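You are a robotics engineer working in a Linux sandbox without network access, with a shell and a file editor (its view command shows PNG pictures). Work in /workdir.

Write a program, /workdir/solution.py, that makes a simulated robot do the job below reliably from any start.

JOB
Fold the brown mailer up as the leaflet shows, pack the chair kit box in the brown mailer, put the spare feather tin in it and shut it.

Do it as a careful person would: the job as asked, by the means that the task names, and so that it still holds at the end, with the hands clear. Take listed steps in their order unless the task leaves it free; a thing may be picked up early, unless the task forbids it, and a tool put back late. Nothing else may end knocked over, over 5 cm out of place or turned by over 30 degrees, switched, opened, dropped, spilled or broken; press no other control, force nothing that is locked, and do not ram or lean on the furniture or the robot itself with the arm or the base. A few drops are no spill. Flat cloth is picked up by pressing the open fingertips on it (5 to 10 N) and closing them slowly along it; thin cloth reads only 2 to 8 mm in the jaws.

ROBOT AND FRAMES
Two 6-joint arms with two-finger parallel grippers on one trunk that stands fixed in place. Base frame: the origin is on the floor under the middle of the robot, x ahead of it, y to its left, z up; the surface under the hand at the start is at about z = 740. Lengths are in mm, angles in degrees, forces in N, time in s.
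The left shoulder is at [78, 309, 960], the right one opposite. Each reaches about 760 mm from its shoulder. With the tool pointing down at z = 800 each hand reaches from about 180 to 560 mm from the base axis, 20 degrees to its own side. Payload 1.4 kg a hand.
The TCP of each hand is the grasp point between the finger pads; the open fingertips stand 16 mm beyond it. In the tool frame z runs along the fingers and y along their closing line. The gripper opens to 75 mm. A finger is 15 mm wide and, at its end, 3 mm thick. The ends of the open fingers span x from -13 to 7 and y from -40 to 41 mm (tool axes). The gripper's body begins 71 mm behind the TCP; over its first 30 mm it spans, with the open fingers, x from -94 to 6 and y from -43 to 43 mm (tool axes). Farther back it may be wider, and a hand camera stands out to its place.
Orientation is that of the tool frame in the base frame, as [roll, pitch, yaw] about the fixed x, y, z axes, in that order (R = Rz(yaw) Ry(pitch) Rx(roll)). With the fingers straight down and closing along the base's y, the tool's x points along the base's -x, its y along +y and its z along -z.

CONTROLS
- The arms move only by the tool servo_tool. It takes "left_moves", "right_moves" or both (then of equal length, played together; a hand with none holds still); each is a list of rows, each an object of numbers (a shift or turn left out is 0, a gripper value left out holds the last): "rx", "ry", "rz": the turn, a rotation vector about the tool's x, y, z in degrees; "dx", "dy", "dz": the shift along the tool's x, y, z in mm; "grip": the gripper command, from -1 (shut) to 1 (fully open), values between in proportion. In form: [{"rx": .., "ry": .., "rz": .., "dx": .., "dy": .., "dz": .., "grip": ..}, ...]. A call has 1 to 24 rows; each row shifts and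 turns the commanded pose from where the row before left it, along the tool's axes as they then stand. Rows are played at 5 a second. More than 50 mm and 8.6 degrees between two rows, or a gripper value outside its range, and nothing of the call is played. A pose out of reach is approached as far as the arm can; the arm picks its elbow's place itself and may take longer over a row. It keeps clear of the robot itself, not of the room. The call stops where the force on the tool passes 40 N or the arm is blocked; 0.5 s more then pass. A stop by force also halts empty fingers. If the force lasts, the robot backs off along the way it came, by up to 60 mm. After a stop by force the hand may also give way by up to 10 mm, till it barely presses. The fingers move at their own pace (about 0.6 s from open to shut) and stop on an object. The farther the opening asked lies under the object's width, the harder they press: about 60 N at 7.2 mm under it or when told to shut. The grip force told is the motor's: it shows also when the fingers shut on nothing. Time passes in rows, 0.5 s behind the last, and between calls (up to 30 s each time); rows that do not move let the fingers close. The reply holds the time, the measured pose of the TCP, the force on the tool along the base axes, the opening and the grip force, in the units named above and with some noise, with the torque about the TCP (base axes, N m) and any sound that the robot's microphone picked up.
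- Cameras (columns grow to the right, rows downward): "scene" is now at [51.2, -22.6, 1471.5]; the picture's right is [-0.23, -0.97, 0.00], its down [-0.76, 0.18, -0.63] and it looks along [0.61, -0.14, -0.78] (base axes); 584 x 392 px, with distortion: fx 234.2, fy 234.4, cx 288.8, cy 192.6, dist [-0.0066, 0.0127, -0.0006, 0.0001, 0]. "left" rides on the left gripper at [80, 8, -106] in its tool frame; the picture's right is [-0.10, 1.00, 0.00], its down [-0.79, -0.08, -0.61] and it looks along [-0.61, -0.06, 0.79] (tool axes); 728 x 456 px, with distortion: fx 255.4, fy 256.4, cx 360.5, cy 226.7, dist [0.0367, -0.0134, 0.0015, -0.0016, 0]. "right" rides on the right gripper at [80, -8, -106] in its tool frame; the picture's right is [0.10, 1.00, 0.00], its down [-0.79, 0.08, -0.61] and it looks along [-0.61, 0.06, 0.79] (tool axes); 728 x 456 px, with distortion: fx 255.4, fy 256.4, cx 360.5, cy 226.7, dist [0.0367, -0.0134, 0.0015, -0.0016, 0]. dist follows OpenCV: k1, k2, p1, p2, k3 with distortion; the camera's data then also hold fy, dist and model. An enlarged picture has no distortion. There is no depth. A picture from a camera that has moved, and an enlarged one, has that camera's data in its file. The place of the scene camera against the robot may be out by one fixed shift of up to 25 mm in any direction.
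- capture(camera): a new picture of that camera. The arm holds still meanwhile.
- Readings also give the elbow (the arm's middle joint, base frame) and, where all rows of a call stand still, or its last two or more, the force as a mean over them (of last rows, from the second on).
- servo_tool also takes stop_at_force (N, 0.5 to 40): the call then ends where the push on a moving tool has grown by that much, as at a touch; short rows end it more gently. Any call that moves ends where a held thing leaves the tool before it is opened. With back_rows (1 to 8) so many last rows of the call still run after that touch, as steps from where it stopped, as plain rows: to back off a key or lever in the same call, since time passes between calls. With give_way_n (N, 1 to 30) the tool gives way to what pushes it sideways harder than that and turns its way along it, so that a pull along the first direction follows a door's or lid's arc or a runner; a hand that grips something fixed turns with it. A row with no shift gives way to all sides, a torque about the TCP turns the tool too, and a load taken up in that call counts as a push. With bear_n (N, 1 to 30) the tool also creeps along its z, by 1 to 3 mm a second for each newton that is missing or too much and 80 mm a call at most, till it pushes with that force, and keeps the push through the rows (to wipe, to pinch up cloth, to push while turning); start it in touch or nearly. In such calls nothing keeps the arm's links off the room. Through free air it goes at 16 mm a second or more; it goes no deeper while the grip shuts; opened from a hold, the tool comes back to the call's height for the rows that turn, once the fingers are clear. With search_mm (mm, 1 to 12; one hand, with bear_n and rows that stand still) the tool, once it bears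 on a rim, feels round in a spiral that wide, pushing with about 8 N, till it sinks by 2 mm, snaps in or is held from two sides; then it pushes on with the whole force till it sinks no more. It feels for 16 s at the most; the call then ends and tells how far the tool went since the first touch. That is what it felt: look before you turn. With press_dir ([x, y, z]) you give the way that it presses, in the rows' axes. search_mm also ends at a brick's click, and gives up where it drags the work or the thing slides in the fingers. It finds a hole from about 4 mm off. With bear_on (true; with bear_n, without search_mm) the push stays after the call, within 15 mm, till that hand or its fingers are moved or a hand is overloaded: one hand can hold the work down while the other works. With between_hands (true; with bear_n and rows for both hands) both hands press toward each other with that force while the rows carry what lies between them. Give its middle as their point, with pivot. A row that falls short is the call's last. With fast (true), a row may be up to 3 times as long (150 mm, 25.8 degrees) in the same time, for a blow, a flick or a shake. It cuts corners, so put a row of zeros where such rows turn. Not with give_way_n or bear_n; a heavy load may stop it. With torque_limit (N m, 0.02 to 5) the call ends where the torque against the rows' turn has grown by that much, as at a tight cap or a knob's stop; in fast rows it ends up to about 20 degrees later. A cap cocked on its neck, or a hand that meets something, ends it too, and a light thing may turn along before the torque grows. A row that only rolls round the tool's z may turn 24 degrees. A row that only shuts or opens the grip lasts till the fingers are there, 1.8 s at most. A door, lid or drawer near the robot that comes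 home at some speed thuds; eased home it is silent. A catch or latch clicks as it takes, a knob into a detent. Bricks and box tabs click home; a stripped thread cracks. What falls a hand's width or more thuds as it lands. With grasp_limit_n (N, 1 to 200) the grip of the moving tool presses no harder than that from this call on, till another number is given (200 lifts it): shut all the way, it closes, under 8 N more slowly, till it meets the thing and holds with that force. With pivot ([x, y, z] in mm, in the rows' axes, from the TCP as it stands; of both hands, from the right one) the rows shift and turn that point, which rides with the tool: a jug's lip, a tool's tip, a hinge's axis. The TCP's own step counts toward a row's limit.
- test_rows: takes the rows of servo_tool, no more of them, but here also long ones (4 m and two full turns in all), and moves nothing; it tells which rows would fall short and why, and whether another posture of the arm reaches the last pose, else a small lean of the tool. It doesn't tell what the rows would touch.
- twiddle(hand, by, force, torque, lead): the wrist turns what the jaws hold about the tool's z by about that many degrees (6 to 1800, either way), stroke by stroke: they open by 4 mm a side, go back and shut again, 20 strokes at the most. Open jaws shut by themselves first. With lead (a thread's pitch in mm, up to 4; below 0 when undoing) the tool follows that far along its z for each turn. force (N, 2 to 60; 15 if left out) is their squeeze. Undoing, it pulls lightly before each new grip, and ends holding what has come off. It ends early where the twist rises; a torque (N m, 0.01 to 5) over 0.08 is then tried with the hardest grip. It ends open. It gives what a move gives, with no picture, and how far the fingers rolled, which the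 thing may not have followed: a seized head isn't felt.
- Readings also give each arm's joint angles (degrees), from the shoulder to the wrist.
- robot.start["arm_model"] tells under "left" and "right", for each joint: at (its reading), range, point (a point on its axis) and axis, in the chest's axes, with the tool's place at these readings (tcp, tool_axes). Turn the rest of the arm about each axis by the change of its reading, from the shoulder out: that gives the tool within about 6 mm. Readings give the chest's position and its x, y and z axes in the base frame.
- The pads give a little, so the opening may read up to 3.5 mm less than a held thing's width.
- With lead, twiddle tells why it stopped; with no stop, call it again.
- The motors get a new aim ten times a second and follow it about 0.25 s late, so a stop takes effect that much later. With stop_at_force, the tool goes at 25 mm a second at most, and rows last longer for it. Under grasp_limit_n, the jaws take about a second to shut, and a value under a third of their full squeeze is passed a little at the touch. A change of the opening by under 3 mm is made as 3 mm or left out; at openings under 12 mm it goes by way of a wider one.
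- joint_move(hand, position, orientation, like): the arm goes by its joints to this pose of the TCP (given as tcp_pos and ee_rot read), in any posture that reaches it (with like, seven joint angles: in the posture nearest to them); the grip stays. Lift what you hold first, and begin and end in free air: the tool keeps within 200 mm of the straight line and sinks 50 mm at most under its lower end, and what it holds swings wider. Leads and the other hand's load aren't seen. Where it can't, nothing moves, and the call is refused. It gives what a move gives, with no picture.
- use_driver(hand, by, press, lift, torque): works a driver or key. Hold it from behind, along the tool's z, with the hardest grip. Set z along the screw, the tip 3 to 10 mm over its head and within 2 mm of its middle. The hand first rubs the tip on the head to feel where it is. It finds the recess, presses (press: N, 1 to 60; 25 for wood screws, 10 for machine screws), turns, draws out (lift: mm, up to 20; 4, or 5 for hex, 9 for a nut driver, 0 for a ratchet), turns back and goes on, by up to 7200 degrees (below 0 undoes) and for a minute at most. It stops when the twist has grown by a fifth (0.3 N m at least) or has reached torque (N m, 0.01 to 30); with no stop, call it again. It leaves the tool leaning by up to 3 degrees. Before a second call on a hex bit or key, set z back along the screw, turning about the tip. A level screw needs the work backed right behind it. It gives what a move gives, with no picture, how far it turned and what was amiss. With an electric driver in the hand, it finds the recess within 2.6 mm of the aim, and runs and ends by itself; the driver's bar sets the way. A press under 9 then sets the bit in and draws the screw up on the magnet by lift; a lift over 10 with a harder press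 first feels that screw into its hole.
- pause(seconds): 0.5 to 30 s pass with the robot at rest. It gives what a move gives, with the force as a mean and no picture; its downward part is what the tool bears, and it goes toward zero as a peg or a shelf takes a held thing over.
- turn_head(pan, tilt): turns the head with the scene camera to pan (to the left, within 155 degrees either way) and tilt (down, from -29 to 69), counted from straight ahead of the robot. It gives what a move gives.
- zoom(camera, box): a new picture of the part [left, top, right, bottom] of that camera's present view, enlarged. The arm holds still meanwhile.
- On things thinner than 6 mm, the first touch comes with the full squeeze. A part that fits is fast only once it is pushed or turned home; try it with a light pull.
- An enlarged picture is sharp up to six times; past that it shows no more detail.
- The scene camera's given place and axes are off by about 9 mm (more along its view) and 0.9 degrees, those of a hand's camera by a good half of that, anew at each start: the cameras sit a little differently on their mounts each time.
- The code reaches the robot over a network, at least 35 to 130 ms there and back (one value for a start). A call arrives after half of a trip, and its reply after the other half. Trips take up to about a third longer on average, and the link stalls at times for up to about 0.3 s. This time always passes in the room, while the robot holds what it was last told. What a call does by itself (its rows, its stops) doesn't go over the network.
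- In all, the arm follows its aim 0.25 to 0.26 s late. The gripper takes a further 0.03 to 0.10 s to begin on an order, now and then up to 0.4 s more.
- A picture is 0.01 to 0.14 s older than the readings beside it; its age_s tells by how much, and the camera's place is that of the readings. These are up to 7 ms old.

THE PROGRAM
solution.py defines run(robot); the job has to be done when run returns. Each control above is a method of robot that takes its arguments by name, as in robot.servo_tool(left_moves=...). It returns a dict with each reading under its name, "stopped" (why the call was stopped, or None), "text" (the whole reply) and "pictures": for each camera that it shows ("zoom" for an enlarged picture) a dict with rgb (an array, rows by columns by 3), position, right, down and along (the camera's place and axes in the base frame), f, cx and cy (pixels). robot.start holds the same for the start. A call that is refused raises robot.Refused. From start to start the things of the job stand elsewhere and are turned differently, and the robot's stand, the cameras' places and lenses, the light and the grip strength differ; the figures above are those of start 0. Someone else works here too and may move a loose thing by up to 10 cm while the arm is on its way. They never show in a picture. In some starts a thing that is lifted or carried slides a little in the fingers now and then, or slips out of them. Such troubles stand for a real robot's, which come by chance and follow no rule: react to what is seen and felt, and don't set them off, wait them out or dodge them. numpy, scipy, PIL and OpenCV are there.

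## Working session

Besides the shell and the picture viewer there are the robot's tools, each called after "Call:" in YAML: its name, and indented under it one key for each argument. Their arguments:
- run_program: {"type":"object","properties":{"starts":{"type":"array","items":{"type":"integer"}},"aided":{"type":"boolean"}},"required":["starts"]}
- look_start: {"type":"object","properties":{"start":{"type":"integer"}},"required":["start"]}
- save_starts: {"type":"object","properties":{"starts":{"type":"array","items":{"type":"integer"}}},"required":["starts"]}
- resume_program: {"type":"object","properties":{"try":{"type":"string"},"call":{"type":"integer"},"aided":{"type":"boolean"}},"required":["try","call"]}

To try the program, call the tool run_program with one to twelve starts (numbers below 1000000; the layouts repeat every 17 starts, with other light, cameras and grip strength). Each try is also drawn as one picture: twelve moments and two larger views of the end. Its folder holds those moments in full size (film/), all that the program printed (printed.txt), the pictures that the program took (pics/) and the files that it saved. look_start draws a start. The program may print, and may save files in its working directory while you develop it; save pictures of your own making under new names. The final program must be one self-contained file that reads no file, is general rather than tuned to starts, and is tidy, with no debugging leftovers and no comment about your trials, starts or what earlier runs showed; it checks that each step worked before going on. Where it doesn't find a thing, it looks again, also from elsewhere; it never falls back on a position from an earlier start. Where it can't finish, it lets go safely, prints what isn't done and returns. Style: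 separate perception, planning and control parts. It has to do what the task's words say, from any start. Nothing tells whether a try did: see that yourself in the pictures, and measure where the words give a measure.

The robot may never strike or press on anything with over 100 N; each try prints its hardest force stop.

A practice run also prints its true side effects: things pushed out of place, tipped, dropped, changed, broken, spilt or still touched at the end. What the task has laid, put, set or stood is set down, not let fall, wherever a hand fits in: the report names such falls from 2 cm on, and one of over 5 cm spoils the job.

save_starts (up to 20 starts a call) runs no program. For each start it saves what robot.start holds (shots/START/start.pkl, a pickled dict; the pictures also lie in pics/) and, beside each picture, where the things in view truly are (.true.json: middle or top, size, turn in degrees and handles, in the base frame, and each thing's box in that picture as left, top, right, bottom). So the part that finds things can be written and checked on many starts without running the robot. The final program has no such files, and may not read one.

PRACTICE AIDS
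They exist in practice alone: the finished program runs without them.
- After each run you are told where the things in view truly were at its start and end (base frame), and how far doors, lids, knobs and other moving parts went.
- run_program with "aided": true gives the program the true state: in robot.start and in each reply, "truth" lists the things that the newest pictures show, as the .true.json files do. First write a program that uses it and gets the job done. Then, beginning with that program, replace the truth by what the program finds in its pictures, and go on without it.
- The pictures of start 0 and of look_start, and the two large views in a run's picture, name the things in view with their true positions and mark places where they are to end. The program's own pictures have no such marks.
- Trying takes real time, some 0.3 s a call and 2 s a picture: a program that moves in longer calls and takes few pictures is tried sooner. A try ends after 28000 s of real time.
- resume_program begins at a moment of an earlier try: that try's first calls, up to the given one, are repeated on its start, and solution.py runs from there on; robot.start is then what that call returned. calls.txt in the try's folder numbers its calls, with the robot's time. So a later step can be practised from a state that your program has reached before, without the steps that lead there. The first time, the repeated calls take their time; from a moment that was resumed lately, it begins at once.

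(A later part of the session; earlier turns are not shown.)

```bash
cd /workdir; cat src/b_zeyes.py; echo; echo ------; cat src/e_job.py
```

```text
class Eyes:
    """Takes the pictures and keeps what they tell about the room, the goods and the mailer.

    The world frame is set by the blank as the scene camera first sees it; the hands are calibrated against it.
    """

    def __init__(self, robot, rig):
        self.robot, self.rig = robot, rig
        self.mounts = {hand: chain(inverse(rig.pose(hand)), camera_pose(robot.start['pictures'][hand])) for hand in SIDE}
        self.fix, self.wide, self.room = WORLD, None, None
        self.spot, self.angles, self.packed = None, {}, {}

    def scene_view(self, reply):
        picture, = reply['pictures'].values()
        return View(picture, chain(self.fix, camera_pose(picture))).balance(TABLE_MIDDLE)

    def overview(self):
        self.wide = self.scene_view(self.robot.capture(camera='scene'))
        return self.wide

    def close_up(self, points):
        pixels, size = self.wide.project(points.reshape(-1, 3)), vec(*self.wide.light.shape[::-1])
        half = size / 2 * np.clip((np.ptp(pixels, axis=0) / size).max() + 0.05, 0.3, 1)
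        middle = np.clip((pixels.min(0) + pixels.max(0)) / 2, half, size - half)
        return self.scene_view(self.robot.zoom(camera='scene', box=np.r_[middle - half, middle + half].tolist()))

    def hand_view(self, hand):
        """A hand camera's picture, and the joint readings that go with it."""
        picture = self.robot.capture(camera=hand)['pictures'][hand]
        q = solve(hand, chain(camera_pose(picture), inverse(self.mounts[hand])))
        return View(picture, self.rig.calibrations[hand].camera(q, self.mounts[hand])), q

    def survey(self, pan, tilt):
        """Finds the blank, corrects the scene camera's pose by it, and finds the rest of the room."""
        self.robot.turn_head(pan=pan, tilt=tilt)
        self.fix = WORLD
        spot, fit = spot_blank(self.overview())
        if fit < 0.3:
            raise Trouble('the blank was not found')
        view = self.close_up(apply(on_table(spot), card_points({})))
        seen = camera_from_blank(view, spot)[0]
        yaw = rvec(view.pose[1] @ seen[1].T)[2]
        gauge = (view.pose[0] - rot(Z, yaw) @ seen[0]) * [1, 1, 0], rot(Z, yaw)
        self.spot = vec(*chain(gauge, on_table(spot))[0][:2], spot[2] + yaw)
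        self.fix = chain(chain(gauge, seen), inverse(view.pose))
        self.wide.pose = chain(self.fix, self.wide.pose)
        leaflet, fit = spot_leaflet(self.wide)
        if fit < 1.2:
            raise Trouble('the leaflet was not found')
        self.room = Room(spot_table(self.wide, self.spot, leaflet), leaflet)
        if self.look_at_goods(SIZES):
            raise Trouble('the kit box or the tin was not found')

    def sighting(self, hand):
        """Where the flat blank shows a hand's camera to be."""
        view, q = self.hand_view(hand)
        found, fit = spot_blank(view.balance(TABLE_MIDDLE), self.spot)
        if fit < 0.2:
            raise Trouble('the blank is not in view')
        view.pose = chain(chain(on_table(self.spot), inverse(on_table(found))), view.pose)
        return Sighting(q, self.mounts[hand], *camera_from_blank(view, self.spot))

    def look(self, loose=None, guesses=({},), reach=12):
        """Follows the mailer and its loose hinges, beginning with each guess at what has changed."""
        arms, shapes = [self.rig.shape(hand) for hand in SIDE], [{**self.angles, **guess} for guess in guesses]
        loose = {**{name: slack for name, slack in springy(shapes[0], 8).items() if name in ('back', 'lid')}, **(loose or {})}
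        for widely in (False, True):
            spot = track_mailer(Evidence(self.overview(), arms), self.spot, shapes[0], {}, (110, 20)).spot if widely else self.spot
            picture = Evidence(self.close_up(apply(on_table(spot), np.vstack([card_points(shape) for shape in shapes]))), arms)
            best = max((track_mailer(picture, spot, shape, loose, (reach, 2 + reach / 6)) for shape in shapes), key=lambda track: track.score)
            if best.fit > 0.3:
                self.spot, self.angles = best.spot, best.angles
                return
        raise Trouble('the mailer does not look as expected')

    def look_at_goods(self, names):
        """Finds these goods, on the table or in the mailer; gives the names of those that are not to be seen."""
        room, missing = self.room, []
        area = room.table + [0, 400], room.table + TABLE_SIZE
        view = self.close_up(mesh(*zip(*area), [TABLE_Z]))

        def behind_leaflet(points):
            x, y, _ = np.moveaxis(apply(inverse(on_table(room.leaflet)), points), -1, 0)
            return (x > 0) & (y > -220 - 0.3 * x)
        for name in names:
            spot, fit = spot_good(view, name, area, ignore=behind_leaflet)
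            u, v, _ = apply(inverse(on_table(self.spot)), on_table(spot)[0])
            if fit < 0.35:
                missing.append(name)
            elif is_locked(self.angles, 1) and abs(u) < 45 and abs(v) < 90:
                spot = spot_good(view, name, (spot[:2] - 5, spot[:2] + 5), CARD)[0]
                self.packed[name] = vec(*apply(inverse(on_table(self.spot)), on_table(spot)[0])[:2], spot[2] - self.spot[2])
                del room.goods[name]
            else:
                room.goods[name] = spot
        return missing

    def good_place(self, name):
        """The middle of a good's underside and the good's turn, in the world."""
        if name in self.packed:
            return apply(on_table(self.spot), vec(*self.packed[name][:2], CARD)), self.spot[2] + self.packed[name][2]
        return on_table(self.room.goods[name])[0], self.room.goods[name][2]

    def good_near(self, view, name, point, reach):
        """The spot of a good whose underside should be at that point, or None."""
        spot, fit = spot_good(view, name, (point[:2] - reach, point[:2] + reach), point[2] - TABLE_Z)
        return spot if fit > 0.17 else None

------


# ======================================================================================
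# The job
# ======================================================================================

# A step's done is asked strictly while it has tries left, and leniently after that.
Step = namedtuple('Step', 'title action done tries')


class Job:
    def __init__(self, robot):
        self.rig = Rig(robot)
        self.eyes = Eyes(robot, self.rig)
        self.hands, self.laid, self.tries = None, set(), Counter()

    def angle(self, name):
        return self.eyes.angles.get(name, 0)

    def is_shut(self, lenient=False):
        return self.angle('back') + self.angle('lid') > 172 - 4 * lenient

    def is_packed(self, name, lenient):
        packed = self.eyes.packed
        return name in packed and (lenient or name in self.laid and abs(packed[name][1] - slot_for(name, packed)[1]) < 4)

    def steps(self):
        def hinge(title, action, name, angle, tries, overtaken=self.is_shut):
            return Step(title, action, lambda lenient: self.angle(name) >= angle - 6 * lenient or overtaken(), tries)
        steps = [Step(f'calibrate the {hand} hand', lambda hand=hand: self.hands.calibrate(hand),
                      lambda lenient, hand=hand: self.rig.calibrations[hand].fitted, 3) for hand in SIDE]
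        steps += [hinge('fold the front wall up', self.fold_front_wall, 'front', 58, 12, lambda: self.angle('back') > 20),
                  hinge('fold the back wall up', self.fold_back_wall, 'back', 78, 5, lambda: self.angle(('front ear', -1)) > 40)]
        for side in ('right', 'left'):
            s = SIDE[side]
            steps += [hinge(f'fold the {side} {ear} in', partial(self.fold_ear, (ear, s)), (ear, s), 72, 5) for ear in ('front ear', 'back ear')]
            steps += [Step(f'lock the {side} wall', partial(self.fold_side, s), lambda lenient, s=s: is_locked(self.eyes.angles, s), 5)]
        steps += [hinge('crease the tuck flap', self.fold_tuck, 'tuck', 52, 4)]
        steps += [Step(f'pack the {name}', partial(self.pack, name), partial(self.is_packed, name), 5) for name in ('kit', 'tin')]
        steps += [hinge(f'fold the {side} wing in', partial(self.fold_wing, s), ('wing', s), 90, 4) for side, s in SIDE.items()]
        return steps + [Step('shut the lid', self.shut_lid, self.is_shut, 4)]

    def todo(self):
        return [step for step in self.steps() if not step.done(self.tries[step.title] >= step.tries)]

    def attempt(self, step):
        self.tries[step.title] += 1
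        try:
            step.action()
        except Trouble as trouble:
            print(f'Trouble in the step "{step.title}": {trouble}')
            self.hands.recover()

    def work(self):
        """Always takes on the first step that is not, or no longer, done."""
        while (todo := self.todo()) and self.tries[todo[0].title] < todo[0].tries:
            self.attempt(todo[0])

    def survey(self):
        for hand in SIDE:
            self.rig.stow(hand)
        for pan, tilt in ((0, 60), (-8, 55), (8, 64), (-25, 55), (20, 50)):
            with suppress(Trouble):
                self.eyes.survey(pan, tilt)
                self.hands = Hands(self.rig, self.eyes)
                return
        raise Trouble('the mailer, the leaflet, the kit box and the tin were not all found')

    # ------------------------------------------------------------ the walls

    def fold_front_wall(self):
        stance = self.hands.place_blank()
        before = self.angle('front')
        bend = self.crack_front_wall(stance) if before < 10 else self.roll_front_wall(stance)
        self.eyes.look({'front': 22}, [{'front': 0.55 * bend}, {'front': before}])

    def crack_front_wall(self, stance):
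        hand, stand = stance.hand, crack_stand(stance)
        self.hands.approach(hand, shifted(stand, 40 * Z))
        for lean, seconds in ((22, 0.5), (LEAN, 3)):
            self.hands.move(hand, touch_down(stand), 7)
            self.rig.grip(hand, WALL + np.repeat([1.8, -1.4, -4.6], 2), grasp_limit_n=28)
            keys = crack_keys(stance, self.rig.grip(hand, [0] * 2, grasp_limit_n=10), lean)
            self.hands.move(hand, keys, 8, 3, pinching=True)
            self.rig.pause(seconds)
            self.rig.grip(hand, [stand.width] * 2)
            self.hands.move(hand, [shifted(stand, 8 * Z)])
        self.hands.move(hand, [shifted(stand, 70 * Z)], 25)
        return LEAN + 4

    def roll_front_wall(self, stance):
        hand, (stand, stroke) = stance.hand, fold_keys(stance, self.angle('front'))
        self.hands.approach(hand, shifted(stand, 70 * Z))
        self.hands.move(hand, touch_down(stand) + stroke, 8, 4.5, pinching=True, grasp_limit_n=10)
        self.rig.pause(4)
        free = opened(stroke[-1], 75)
        self.hands.move(hand, [stroke[-1], free._replace(force=-6 * Z), shifted(free, 3 * Z), shifted(free, 55 * Z),
                               shifted(opened(stand, 75), 85 * Z)], 18, pinching=True)
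        return stroke[-1].card['front']

    def press_on(self, key):
        self.hands.go_to('left', shifted(key, 45 * Z))
        self.hands.move('left', touch_down(key), 9)

    def lift_off(self, key):
        self.hands.move('left', [shifted(key, -3 * Z), shifted(key, 5 * Z), shifted(key, 85 * Z)], 16)

    def lever_under_lid(self):
        """The left hand tilts the blank by its front wall, so that the right one can get under the lid and raise it."""
        hands, entry = self.hands, rod_entry()
        hands.approach('right', entry[0])
        hands.move_hold([LIFT_CLAMP.key, LIFTED], 14, 4)
        hands.move('right', entry, 15)
        hands.move_hold([shifted(LIFT_CLAMP.key, vec(-3, 0, 3))], 12, 4)
        hands.let_go()
        self.eyes.look({'back': 10, 'front': 15}, [{'back': 4}], 20)
        self.press_on(BASE_HOLD)
        hands.move('right', [rod_key(*row) for row in ROD[:5]] + [rod_at(91)], 16)
        self.rig.pause(4)
        hands.move('right', [rod_at(angle) for angle in (80, 65, 50, 30)], 20)
        self.lift_off(BASE_HOLD)
        self.eyes.look({'back': 12, 'front': 10}, [{'back': 44}, {'back': 0}], 30)
        if self.angle('back') < 20:
            raise Trouble('the finger missed the lid')

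    def fold_back_wall(self):
        hands = self.hands
        hands.prepare(STAGES['back'])
        if self.angle('back') < 25:
            self.lever_under_lid()
        else:
            hands.let_go()
            behind = rod_at(max(self.angle('back') - 15, 20))
            hands.approach('right', drawn_back(behind, 90))
            hands.move('right', [behind], 15)
        self.press_on(FLAP_HOLD)
        hands.move('right', [rod_key(*row) for row in ROD if row[0] > self.angle('back')], 14)
        hands.move('right', overbend_keys(), 8)
        self.rig.pause(7)
        hands.move('right', overbend_keys(((160, 66, 0), (140, 85, 0))) + [rod_at(angle) for angle in (120, 108, 95, 80, 72)]
                   + [drawn_back(rod_at(72), 90)], 22)
        self.lift_off(FLAP_HOLD)
        self.eyes.angles.update({'back': 88, ('back ear', 1): -25, ('back ear', -1): -25})
        hands.park('left', 'right')
        self.eyes.look(springy(self.eyes.angles, 18), [{'front': 60}, {'front': 30}, {'back': 55}], 20)

    def fold_ear(self, name):
        hands, hand = self.hands, STAGES[name].hand
        hands.prepare(STAGES[name])
        stroke = ear_keys(name, self.eyes.angles)
        hands.approach(hand, drawn_back(stroke[0], 30))
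        hands.move(hand, stroke, 10)
        self.rig.pause(5)
        back = [eased(key) for key in ear_keys(name, {**self.eyes.angles, name: 50})[-2:0:-1]]
        hands.move(hand, back + [drawn_back(back[-1], 70)], 15)
        self.eyes.look({name: 25}, [{name: 86}, {}])

    def set_back_wall_upright(self):
        keys = upright_keys(self.angle('back'))
        self.hands.approach('right', drawn_back(keys[0], 30))
        self.hands.move('right', keys, 6)
        self.rig.pause(1)
        self.hands.move('right', [eased(keys[1]), keys[0], drawn_back(keys[0], 50)])
        self.eyes.look()

    def fold_side(self, s):
        hands, stage = self.hands, STAGES['inner', s]
        hand, entry, (reach, rolled, off) = stage.hand, flap_entry(s), lock_keys(s)
        hands.prepare(stage)
        if s < 0 and self.angle('back') < 87:
            self.set_back_wall_upright()
        hands.approach(hand, entry[0])
        hands.move_hold([flap_lift(stage.clamp, s)], 5, 1)
        hands.move(hand, entry, 9)
        hands.move_hold([stage.clamp.key, pinned(stage.clamp.key)], 4)
        self.eyes.look({('outer', s): 8})
        hands.move(hand, roll_keys(s), 9, pinching=True, grasp_limit_n=15)
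        hands.move(hand, reach, 4, pinching=True, grasp_limit_n=60)
        self.rig.grip(hand, [0] * 3, pinching=True, grasp_limit_n=22)
        hands.move(hand, rolled, 8, 2, pinching=True)
        hands.move(hand, [off, drawn_back(off, 70)], 12, 4, pinching=True)
        hands.park(hand)
        parts = [(part, s) for part in ('outer', 'top', 'inner')]
        self.eyes.look({('wing', s): 20, **dict.fromkeys(parts, 12)}, [locked_side(s), dict.fromkeys(parts, 52), {}])
        if is_locked(self.eyes.angles, s):
            self.eyes.angles.update(locked_side(s))

    # ------------------------------------------------------------ the goods and the lid

    def fold_tuck(self):
        hands = self.hands
        hands.prepare(STAGES['tuck'])
        astride = opened(tuck_key(self.eyes.angles), 40)
        hands.approach('left', drawn_back(astride, 60))
        hands.move('left', [astride], 15)
        if self.rig.grip('left', [0] * 5, grasp_limit_n=30) < 1:
            raise Trouble('the fingers missed the tuck flap')
        hands.move('left', [key for key in tuck_keys() if key.card['tuck'] > self.angle('tuck')])
        self.rig.pause(4)
        back = tuck_keys(((-52, 110), (-35, 80)))
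        hands.move('left', back)
        self.rig.grip('left', [45] * 3)
        hands.move('left', [drawn_back(opened(back[-1], 45), 70)], 20)
        self.eyes.look({'lid': 15, 'tuck': 22}, [{'lid': -24, 'tuck': 72}])

    def pack(self, name):
        hands, eyes = self.hands, self.eyes
        self.laid.discard(name)
        hands.prepare(STAGES['pack'])
        hands.stand_clear()
        way = packing_way(slot_for(name, eyes.packed), name in eyes.packed)
        hands.transfer(name, [(apply(on_table(eyes.spot), way), eyes.spot[2] - 90)])
        self.laid.add(name)

    def fold_wing(self, s):
        hands, name = self.hands, ('wing', s)
        hand = STAGES[name].hand
        hands.prepare(STAGES[name])
        stroke = wing_keys(s, self.eyes.angles)
        hands.approach(hand, shifted(stroke[0], s * 38 * Y))
        hands.move(hand, stroke, 10)
        self.rig.pause(4)
        back = [eased(key) for key in wing_keys(s, {**self.eyes.angles, name: 70})[-2:0:-1]]
        hands.move(hand, back + [shifted(drawn_back(back[-1], 60), s * 20 * Y)], 15)
        self.eyes.look({name: 20, 'lid': 12, 'tuck': 10}, [{name: 100}, {}])

    def shut_lid(self):
        hands = self.hands
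        hands.prepare(STAGES['lid'])
        stroke = shut_keys(self.eyes.angles)
        hands.approach('left', shifted(stroke[0], 35 * Z))
        hands.move('left', stroke, 7, 4, pinching=True, grasp_limit_n=15)
        self.rig.pause(4)
        hands.move('left', [shifted(stroke[-1], 5 * Z), shifted(stroke[-1], 70 * Z)], 10)
        self.eyes.angles.update({'lid': 91, 'tuck': 88, ('wing', 1): 90, ('wing', -1): 90})
        hands.park('left')
        self.eyes.look({'lid': 15}, [{}, {'lid': 55}, {'lid': 20}])


def run(robot):
    job = Job(robot)
    try:
        job.survey()
        job.work()
    except (Trouble, robot.Refused) as trouble:
        print('Giving up:', trouble)
    if job.hands:
        with suppress(Trouble, robot.Refused):
            job.hands.let_go()
            job.hands.park(*SIDE)
    todo = job.todo()
    print('Not done: ' + '; '.join(step.title for step in todo) if todo else 'The mailer is folded, packed and shut.')
```

```bash
cd /workdir; cat src/c_keys.py
```

```text
# ======================================================================================
# Planning: the strokes of the hands, in the frame of the thing they work on
# ======================================================================================

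NO_FORCE = np.zeros(3)
# A key pose of the fingertips. Its point lies between them, or on one of them (finger +1 or -1). They are to push
# with force there; grip is the opening asked for, if not their width; card holds the hinge angles at that moment.
Key = namedtuple('Key', 'p R width force finger grip card', defaults=(0, NO_FORCE, 0, None, {}))


def eased(key):
    return key._replace(force=NO_FORCE)


def shifted(key, shift):
    return key._replace(p=key.p + shift, force=NO_FORCE)


def drawn_back(key, distance):
    return shifted(key, -distance * key.R[:, 2])


def tipped(key, R, pivot, shift):
    return key._replace(p=pivot + R @ (key.p - pivot) + shift, R=R @ key.R, force=NO_FORCE)


def opened(key, width):
    return key._replace(width=width, grip=None, force=NO_FORCE)


def placed(key, spot):
    """A key of the mailer's frame in the world."""
    place = on_table(spot)
    return Key(*chain(place, key[:2]), key.width, place[1] @ key.force, key.finger, key.grip, key.card)


def asked_opening(key):
    return key.width if key.grip is None else key.grip


def spread(keys, step, degrees):
    """The keys with as many between them as it takes to keep each step, and each change of the opening, small."""
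    out = keys[:1]
    for a, b in zip(keys, keys[1:]):
        n = max(steps_needed(a, b, step, degrees), int(abs(asked_opening(b) - asked_opening(a)) / 4))
        for t in np.arange(1, n + 1) / n:
            width, force, grip = (x + (y - x) * t for x, y in ((a.width, b.width), (a.force, b.force), (asked_opening(a), asked_opening(b))))
            out.append(Key(*between(a, b, t), width, force, b.finger, grip))
    return out


def push(angles, name, u, v, R, force=0):
    """The shut fingertips against the outer face of a panel, at the point (u, v) of the blank."""
    p, inward = on_panel(angles, name, u, v)
    tips = 2.5 * abs(R[:, 1] @ inward) + 5.5 * abs(R[:, 0] @ inward)
    return Key(p - inward * (CARD / 2 + tips), R, 0, force * inward, card=angles)


def touch_down(key):
    """From above into touch; only then the force is built up."""
    return [shifted(key, 8 * Z), shifted(key, -4 * Z), key]


DRAG_KEYS = [Key(vec(u, 0, CARD), tool(azimuth, 0), 75, -8 * Z) for u in (0, 85, 165) for azimuth in (0, 45, -45)]


# ---------------------------------------------------------------- the front wall

# Ways to pinch the front wall: the hand, where along the wall, its sideways tilt and the side that its camera is on.
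Stance = namedtuple('Stance', 'hand v tilt roll')
STANCES = [Stance(hand, v, tilt, roll) for hand in SIDE for v in (-60, -35, 35, 60) for tilt in (0, 10, -10, 20) for roll in (0, 180)]
CREASE, LEAN = -51.5, 34


def pinch(stance, u, lean, width, force, grip=None):
    """One finger stands on the base at u and the hand leans inward about it; the other is outside the front wall."""
    R = tool(-90 * SIDE[stance.hand], stance.tilt, stance.roll)
    lowest_corner = 5.5 * abs(sind(stance.tilt))
    return Key(vec(u, stance.v, CARD + lowest_corner), rot(Y, lean) @ R, width, -force * Z, np.sign(R[0, 1]), grip)


def crack_stand(stance):
    return pinch(stance, CREASE + 2, -2, 70, 22)


def crack_keys(stance, width, lean):
    """With the wall pinched from its crease to its edge, rolling the hand lifts it off the table."""
    return [pinch(stance, CREASE - WALL + width + 1, a, width, 22, 0) for a in np.linspace(0, lean, int(lean / 8) + 1)[1:]]


def fold_keys(stance, angle):
    """The stand and the stroke that carry the front wall further from this angle, right over if it is high enough."""
    foot = min(42, 70 - WALL * cosd(angle))
    rise = np.degrees(np.arcsin(min(1, (WALL * sind(angle) + foot * sind(LEAN)) / WALL)))
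    steps = [(0, angle + 3), (LEAN, LEAN + min(rise, 75))] + ([(LEAN, LEAN + 90), (LEAN, LEAN + 110)] if rise > 48 else [])
    stroke = []
    for lean, wall in steps:
        width = foot * cosd(lean) + WALL * cosd(wall - lean) + 1.5 if wall - lean <= 90 else foot * sind(wall) / sind(wall - lean)
        stroke.append(pinch(stance, CREASE + foot, lean, width, 20, max(0, width - 12))._replace(card={'front': wall}))
    return pinch(stance, CREASE + foot, 0, min(75, foot + WALL * cosd(angle) + 12), 20), stroke


# ---------------------------------------------------------------- holds on the mailer

class Clamp(namedtuple('Clamp', 'hand wall along tilt roll')):
    """A grip on the front wall, or on the finished side wall that is on the hand's own side."""

    @property
    def key(self):
        s = SIDE[self.hand]
        if self.wall == 'front':
            return Key(vec(CREASE, s * self.along, 32), tool(-90 * s, self.tilt, self.roll), CARD, grip=0)
        return Key(vec(self.along, 100 * s, 32), tool(0, self.tilt), 9, grip=0)


def front_clamp(hand, along=62, tilt=26, roll=0):
    return Clamp(hand, 'front', along, tilt, roll)


def side_clamp(hand, tilt=20):
    return Clamp(hand, 'side', -6, tilt, 0)


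FRONT_CLAMPS = [front_clamp(hand, v, tilt, roll) for tilt in (26, 5) for roll in (0, 180) for hand in SIDE for v in (62, -45)]


def pinned(key):
    """A clamp that also presses the mailer on the table."""
    return key._replace(p=key.p - 2 * Z, force=-6 * Z)


def clamp_entry(clamp, angles):
    """The open fingers over the wall, which may still lean outward, and astride it."""
    if clamp.wall == 'side':
        return drawn_back(opened(clamp.key, 40), 65), opened(clamp.key, 40)
    lean = WALL * cosd(min(angles.get('front', 0), 90))
    astride = shifted(opened(clamp.key, min(72, 30 + 1.3 * lean)), -0.45 * lean * X)
    return shifted(astride, 55 * Z), astride


# ---------------------------------------------------------------- the back wall

LIFT_CLAMP = front_clamp('left', 45, 20)
LIFTED = tipped(LIFT_CLAMP.key, rot(X, -17) @ rot(Y, -12), vec(CREASE, 45, 0), vec(-3, 0, 70))
BASE_HOLD = Key(vec(-12, 20, CARD + 1), tool(-90, 22), 50, -20 * Z, card={'back': 74})
FLAP_HOLD = Key(vec(0, 158, CARD), tool(-90, 24, -90), 0, -22 * Z)
# Wall angle, distance from the crease, v, length of finger beyond that point, azimuth, tilt, force.
ROD = [(14, 190, -87, 45, 64, 68, 1), (30, 190, -87, 45, 66, 74, 1.4), (50, 190, -87, 45, 68, 76, 1.4),
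       (65, 190, -87, 45, 68, 74, 1.4), (80, 188, -87, 45, 70, 70, 1.4), (95, 185, -87, 45, 72, 64, 1.4),
       (108, 180, -85, 35, 80, 56, 1.5), (117, 160, -65, 5, 88, 50, 1.5), (121, 110, -58, 0, 88, 44, 1.5),
       (124, 58, -55, 0, 88, 40, 2)]


def rod_key(angle, distance, v, beyond, azimuth, tilt, force):
    """The shut fingers lie like a rod behind the lid, which is the lever for the back wall."""
    R = tool(azimuth, tilt, 90)
    key = push({'back': angle}, 'back', -CREASE + distance, v, R, force)
    inward = vec(-sind(angle), 0, cosd(angle))
    return key._replace(p=key.p + beyond * (R[:, 2] - 0.25 * abs(R[:, 1] @ inward) * inward))


def rod_at(angle):
    return eased(rod_key(*[np.interp(angle, [row[0] for row in ROD], column) for column in zip(*ROD)]))


def rod_entry():
    """Level along the table, under the lid's right edge."""
    key = eased(rod_key(*ROD[0]))
    key, ahead = key._replace(p=key.p * [1, 1, 0] + 16 * Z), rot(Z, ROD[0][4]) @ X
    return [shifted(key, 30 * Z - 125 * ahead), shifted(key, -70 * ahead), key]


def overbend_keys(rows=((140, 60, 4), (154, 62, 6), (166, 62, 8), (172, 62, 11))):
    """Card springs back by two fifths of its bend, so the wall is pressed almost flat."""
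    return [push({'back': angle}, 'back', -CREASE + distance, -55, tool(88, 36, 90), force) for angle, distance, force in rows]


def upright_keys(angle):
    """Pushes a back wall that was knocked outward upright again."""
    return [push({'back': a}, 'back', 101.5, -88, tool(110, 40, 130), force) for a, force in ((angle - 18, 0), (angle, 2), (98, 2))]


# ---------------------------------------------------------------- the ears and the side walls

# Ear angle, height on the wall, azimuth, tilt, roll (as for the right side), force. The first angle counts from the ear's own.
EARS = {
    ('front ear', -1): [(-22, 28, 70, 41, 180), (10, 28, 66, 42, 178), (40, 26, 68, 41, 178), (70, 24, 74, 40, 180),
                        (100, 22, 82, 39, 185), (125, 20, 85, 38, 185), (152, 20, 87, 37, 185)],
    ('back ear', -1): [(-22, 18, 120, 32, 114), (10, 18, 112, 36, 108), (40, 18, 94, 48, 93), (70, 18, 87, 56, 90),
                       (100, 18, 82, 62, 90), (125, 18, 67, 64, 92), (150, 18, 57, 66, 89)],
    ('front ear', 1): [(-22, 34, 16, 26, -80), (10, 34, 49, 34, -59), (40, 34, 72, 44, -51), (70, 34, 89, 55, -47),
                       (100, 34, 101, 61, -45), (125, 36, 108, 64, -45), (148, 38, 115, 65, -41)],
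    ('back ear', 1): [(-22, 24, 110, 53, 104), (10, 24, 110, 53, 104), (40, 24, 98, 55, 102), (70, 24, 87, 59, 99),
                      (100, 24, 81, 62, 96), (125, 26, 73, 63, 99), (148, 28, 64, 63, 103)]}


def ear_keys(name, angles):
    s, end, keys = name[1], 1 if name[0] == 'back ear' else -1, []
    for (angle, height, azimuth, tilt, roll), force in zip(EARS[name], (0, 4.5, 4, 3, 2.5, 2, 2)):
        angle += 0 if keys else angles.get(name, 0)
        if not keys or angle > angles.get(name, 0):
            keys.append(push({**angles, name: angle}, name, end * (height - CREASE), s * 135, tool(-s * azimuth, tilt, -s * roll), force))
    return keys


def side_tool(s, lean, tilt):
    return rot(X, -s * lean) @ tool(0, tilt)


def flap_lift(clamp, s):
    """The holding hand tips the mailer so that the side flap leaves the table."""
    if clamp.wall == 'front':
        return tipped(clamp.key, rot(X, 5 * s), vec(0, -230 * s, 0), 3 * Z)
    return tipped(clamp.key, rot(X, 4 * s), vec(0, -104 * s, 0), 8 * Z)


def flap_entry(s):
    return [Key(vec(-8, s * v, z), side_tool(s, 58, 12)) for v, z in ((262, 24), (256, 9), (221, 9))]


def roll_keys(s):
    """The inner finger carries the side flap up and over the ears; then the outer one backs the outer wall."""
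    keys = []
    for outer, bend, along, lean, width, force, u, tilt in (
            (6, 4, 46, 58, 0, 1.5, -8, 12), (22, 8, 46, 62, 0, 1.5, -8, 10), (45, 10, 42, 66, 0, 1.5, -8, 10),
            (66, 10, 32, 66, 0, 1.5, -10, 15), (88, 12, 22, 64, 10, 3, -12, 22), (90, 40, 20, 54, 30, 4, -14, 28),
            (90, 70, 19, 44, 44, 4, -15, 30), (90, 100, 19, 34, 46, 4, -15, 30), (89, 122, 26, 22, None, 2, -15, 31),
            (89, 145, 34, 10, None, 0, -14, 32)):
        top = min(90, max(bend / 2, bend - 8))
        angles, R = {('outer', s): outer, ('top', s): top, ('inner', s): bend - top}, side_tool(s, lean, tilt)
        (p, inward), across, grip = on_panel(angles, ('inner', s), u, s * (175.2 + along), 0), -s * R[:, 1], None
        if width is None:
            wall, normal = on_panel(angles, ('outer', s), u, s * 120, 0)
            width = (p - wall) @ normal / (across @ normal)
            grip = width + 2 - (bend - 95) / 6
        keys.append(Key(p - across * width / 2 - inward * 2.5 * max(0, across @ inward), R, width, force * inward, grip=grip))
    return keys


def lock_keys(s, roll=22):
    """Down beside the inner wall, press its tab over the base, and roll inward till the tab drops into its slot."""
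    R = side_tool(s, 0, 36)
    reach = [Key(vec(-6, s * 90, 30), side_tool(s, 5, 34), 31), Key(vec(2, s * 88, 14), side_tool(s, 2, 36), 37)]
    press = [Key(vec(2, s * (105 - width / 2), 15), R, width) for width in (34, 9)]
    rolled = []
    for angle in np.linspace(2, roll, 6):
        width = 9.4 + 52 * sind(angle)
        key = Key(vec(3, s * (104.7 - width / 2), 15), R, width, grip=width - 8)
        rolled.append(tipped(key, rot(X, s * angle), vec(0, s * 104.8, 66.6), 0))
    return reach + press, rolled, Key(vec(-3, s * 98, 30), R, 40)


# ---------------------------------------------------------------- the lid and the goods

TRAY = {**locked_side(1), **locked_side(-1)}
GRIP_FORCE = {'kit': 20, 'tin': 15}
SLOTS = {'kit': vec(0, -25, CARD), 'tin': vec(0, 54, CARD)}
RELEASE = 55


def tuck_key(angles):
    """The jaws on both faces of the tuck flap, coming over its free edge from the left."""
    p, R = panel_poses(angles)['tuck']
    z = -Y * sind(40) - R[:, 0] * cosd(40)
    x = np.cross(R[:, 2], z)
    x = x * np.sign(x[1])
    return Key(p + R @ [242.3, 50, CARD / 2], np.c_[x, np.cross(z, x), z], CARD, grip=0, card=angles)


def tuck_keys(rows=((-15, 20), (-30, 45), (-45, 75), (-55, 100), (-60, 120), (-62, 135))):
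    return [tuck_key({**TRAY, 'lid': lid, 'tuck': tuck}) for lid, tuck in rows]


def wing_keys(s, angles):
    """The lid gives way while the wing is pushed round, so the stroke leads it."""
    name, keys = ('wing', s), []
    for angle, out, lead, force in ((-34, 45, 0, 0), (10, 43, 9, 3), (52, 42, 10, 3.3), (84, 43, 4, 3), (110, 43, -3, 3),
                                    (140, 42, -10, 3), (167, 42, -15, 3)):
        angle += 0 if keys else angles.get(name, 0)
        if not keys or angle > angles.get(name, 0) - 8:
            keys.append(push({**angles, 'lid': angles['lid'] + lead, name: angle}, name, 170.5, s * (92.3 + out), tool(-s * 50, 66), force))
    return keys


def shut_keys(angles):
    """The open fingers fork over the crease between lid and tuck flap: one lowers the lid, the other steers the flap in."""
    def point(lid, tuck, along, clear=0):
        return on_panel({**TRAY, 'back': 89, 'lid': lid, 'tuck': tuck}, 'tuck' if along > 0 else 'lid', 216.3 + along, 0, -clear)[0]

    def fork(lid, tuck, middle, y, width, force):
        z = np.cross(Y, y) * cosd(34) - Y * sind(34)
        return Key(middle, np.c_[np.cross(y, z), y, z], width, -force * Z, card={'lid': lid, 'tuck': tuck})

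    def one(lid, tuck, along, slope, width, force, clear=1.5):
        y = vec(cosd(slope), 0, sind(slope))
        return fork(lid, tuck, point(lid, tuck, along, clear) + y * np.sign(along) * width / 2, y, width, force)

    def both(lid, tuck, back, force):
        a, b = point(lid, tuck, -back), point(lid, tuck, 35)
        key = fork(lid, tuck, (a + b) / 2, (a - b) / norm(a - b), norm(a - b) - 1, force)
        return key._replace(p=key.p - 1.5 * key.R[:, 2])
    lid, tuck = angles['lid'], angles['tuck']
    return [one(lid, tuck, 35, -8, 52, 2, 5.5), one(lid + 8, 92, 35, -8, 50, 2), one(max(0, lid + 10), 104, 35, -8, 44, 2),
            both(max(15, lid + 12), 106, 20, 3), both(30, 108, 24, 3), both(45, 112, 26, 3.5), both(56, 115, 26, 3.5),
            both(62, 115, 26, 3.5), both(67, 114, 26, 3.5), one(70, 110, -26, 26, 56, 5), one(76, 100, -26, 22, 75, 5),
            one(84, 100, -26, 15, 75, 7), one(92, 100, -26, 10, 75, 7), one(92, 100, -26, 10, 75, 14)]


def slot_for(name, packed):
    """The goods lie in a row that has to leave room for the lid's wings at both ends."""
    return SLOTS[name] + (packed['kit'][1] - SLOTS['kit'][1]) * Y if name == 'tin' else SLOTS[name]


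def packing_way(slot, inside):
    """Low beside the left wall, over it, and down."""
    return np.array(([slot + 28 * Z] if inside else [(-10, 205, 35), (-10, 185, 92), slot + 89 * Z]) + [slot - 2 * Z])


def grasp_key(point, azimuth, tilt):
    """The jaws round a good whose underside's middle is at the point; the kit box lies along the azimuth."""
    return Key(point + 6 * Z, tool(azimuth, tilt), KIT_SIZE[1], grip=0)


# ---------------------------------------------------------------- the stages of the job

# What a stage needs room for: the keys of the working hand, those that the other hand holds the mailer with, and
# the mailer's shape; and the spot on the table that suits both arms best where nothing is in the way.
Stage = namedtuple('Stage', 'hand keys holds shape best clamp', defaults=(None, None))


def front_wall_stage(stance):
    stand, stroke = fold_keys(stance, 45)
    return Stage(stance.hand, [crack_stand(stance), crack_keys(stance, 62, LEAN)[-1], stand, *stroke[1:3],
                               shifted(opened(stroke[2], 75), 40 * Z)], [], {})


def lay_out_stages():
    shape, stages = {'front': 90, 'back': 88}, {}
    rod = [rod_key(*row) for row in ROD]
    stages['back'] = Stage('right', rod_entry() + rod + overbend_keys() + [drawn_back(rod_at(72), 90)],
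                           [LIFTED, BASE_HOLD, FLAP_HOLD], {'front': 75}, vec(342, -140, 0), LIFT_CLAMP)

    def held(name, clamp, keys, best, holds=()):
        stages[name] = Stage(OTHER[clamp.hand], keys, [*holds, pinned(clamp.key)], shape, best, clamp)
    for s, clamp in ((-1, front_clamp('left')), (1, side_clamp('right', 34))):
        for name in (('front ear', s), ('back ear', s)):
            stroke = ear_keys(name, {**shape, ('back ear', s): -29})
            held(name, clamp, [drawn_back(stroke[0], 30)] + stroke, vec(372, -135, 2))
        reach, rolled, off = lock_keys(s)
        held(('inner', s), clamp, flap_entry(s) + roll_keys(s) + reach + [rolled[-1], drawn_back(off, 70)]
             + (upright_keys(80) if s < 0 else []), vec(372, -135, 2), [flap_lift(clamp, s)])
        shape = {**shape, **locked_side(s)}
    held('tuck', side_clamp('right', 34), [drawn_back(tuck_key(TRAY), 60)] + tuck_keys(), vec(372, -135, 2))
    shape = {**shape, 'lid': -24, 'tuck': 70}
    stages['pack'] = Stage('left', [grasp_key(slot + z * Z, -90, 15) for slot in SLOTS.values() for z in (0, 60)], [], shape, vec(360, -84, 17))
    for s, clamp in ((1, side_clamp('right')), (-1, front_clamp('left', 50))):
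        stroke = wing_keys(s, shape)
        held(('wing', s), clamp, [shifted(stroke[0], s * 38 * Y)] + stroke, vec(352, -68, 17))
    shape = {**shape, ('wing', 1): 100, ('wing', -1): 100}
    stroke = shut_keys(shape)
    stages['lid'] = Stage('left', [shifted(stroke[0], 35 * Z)] + stroke, [], shape, vec(342, -54, 17))
    return stages


STAGES = lay_out_stages()
```

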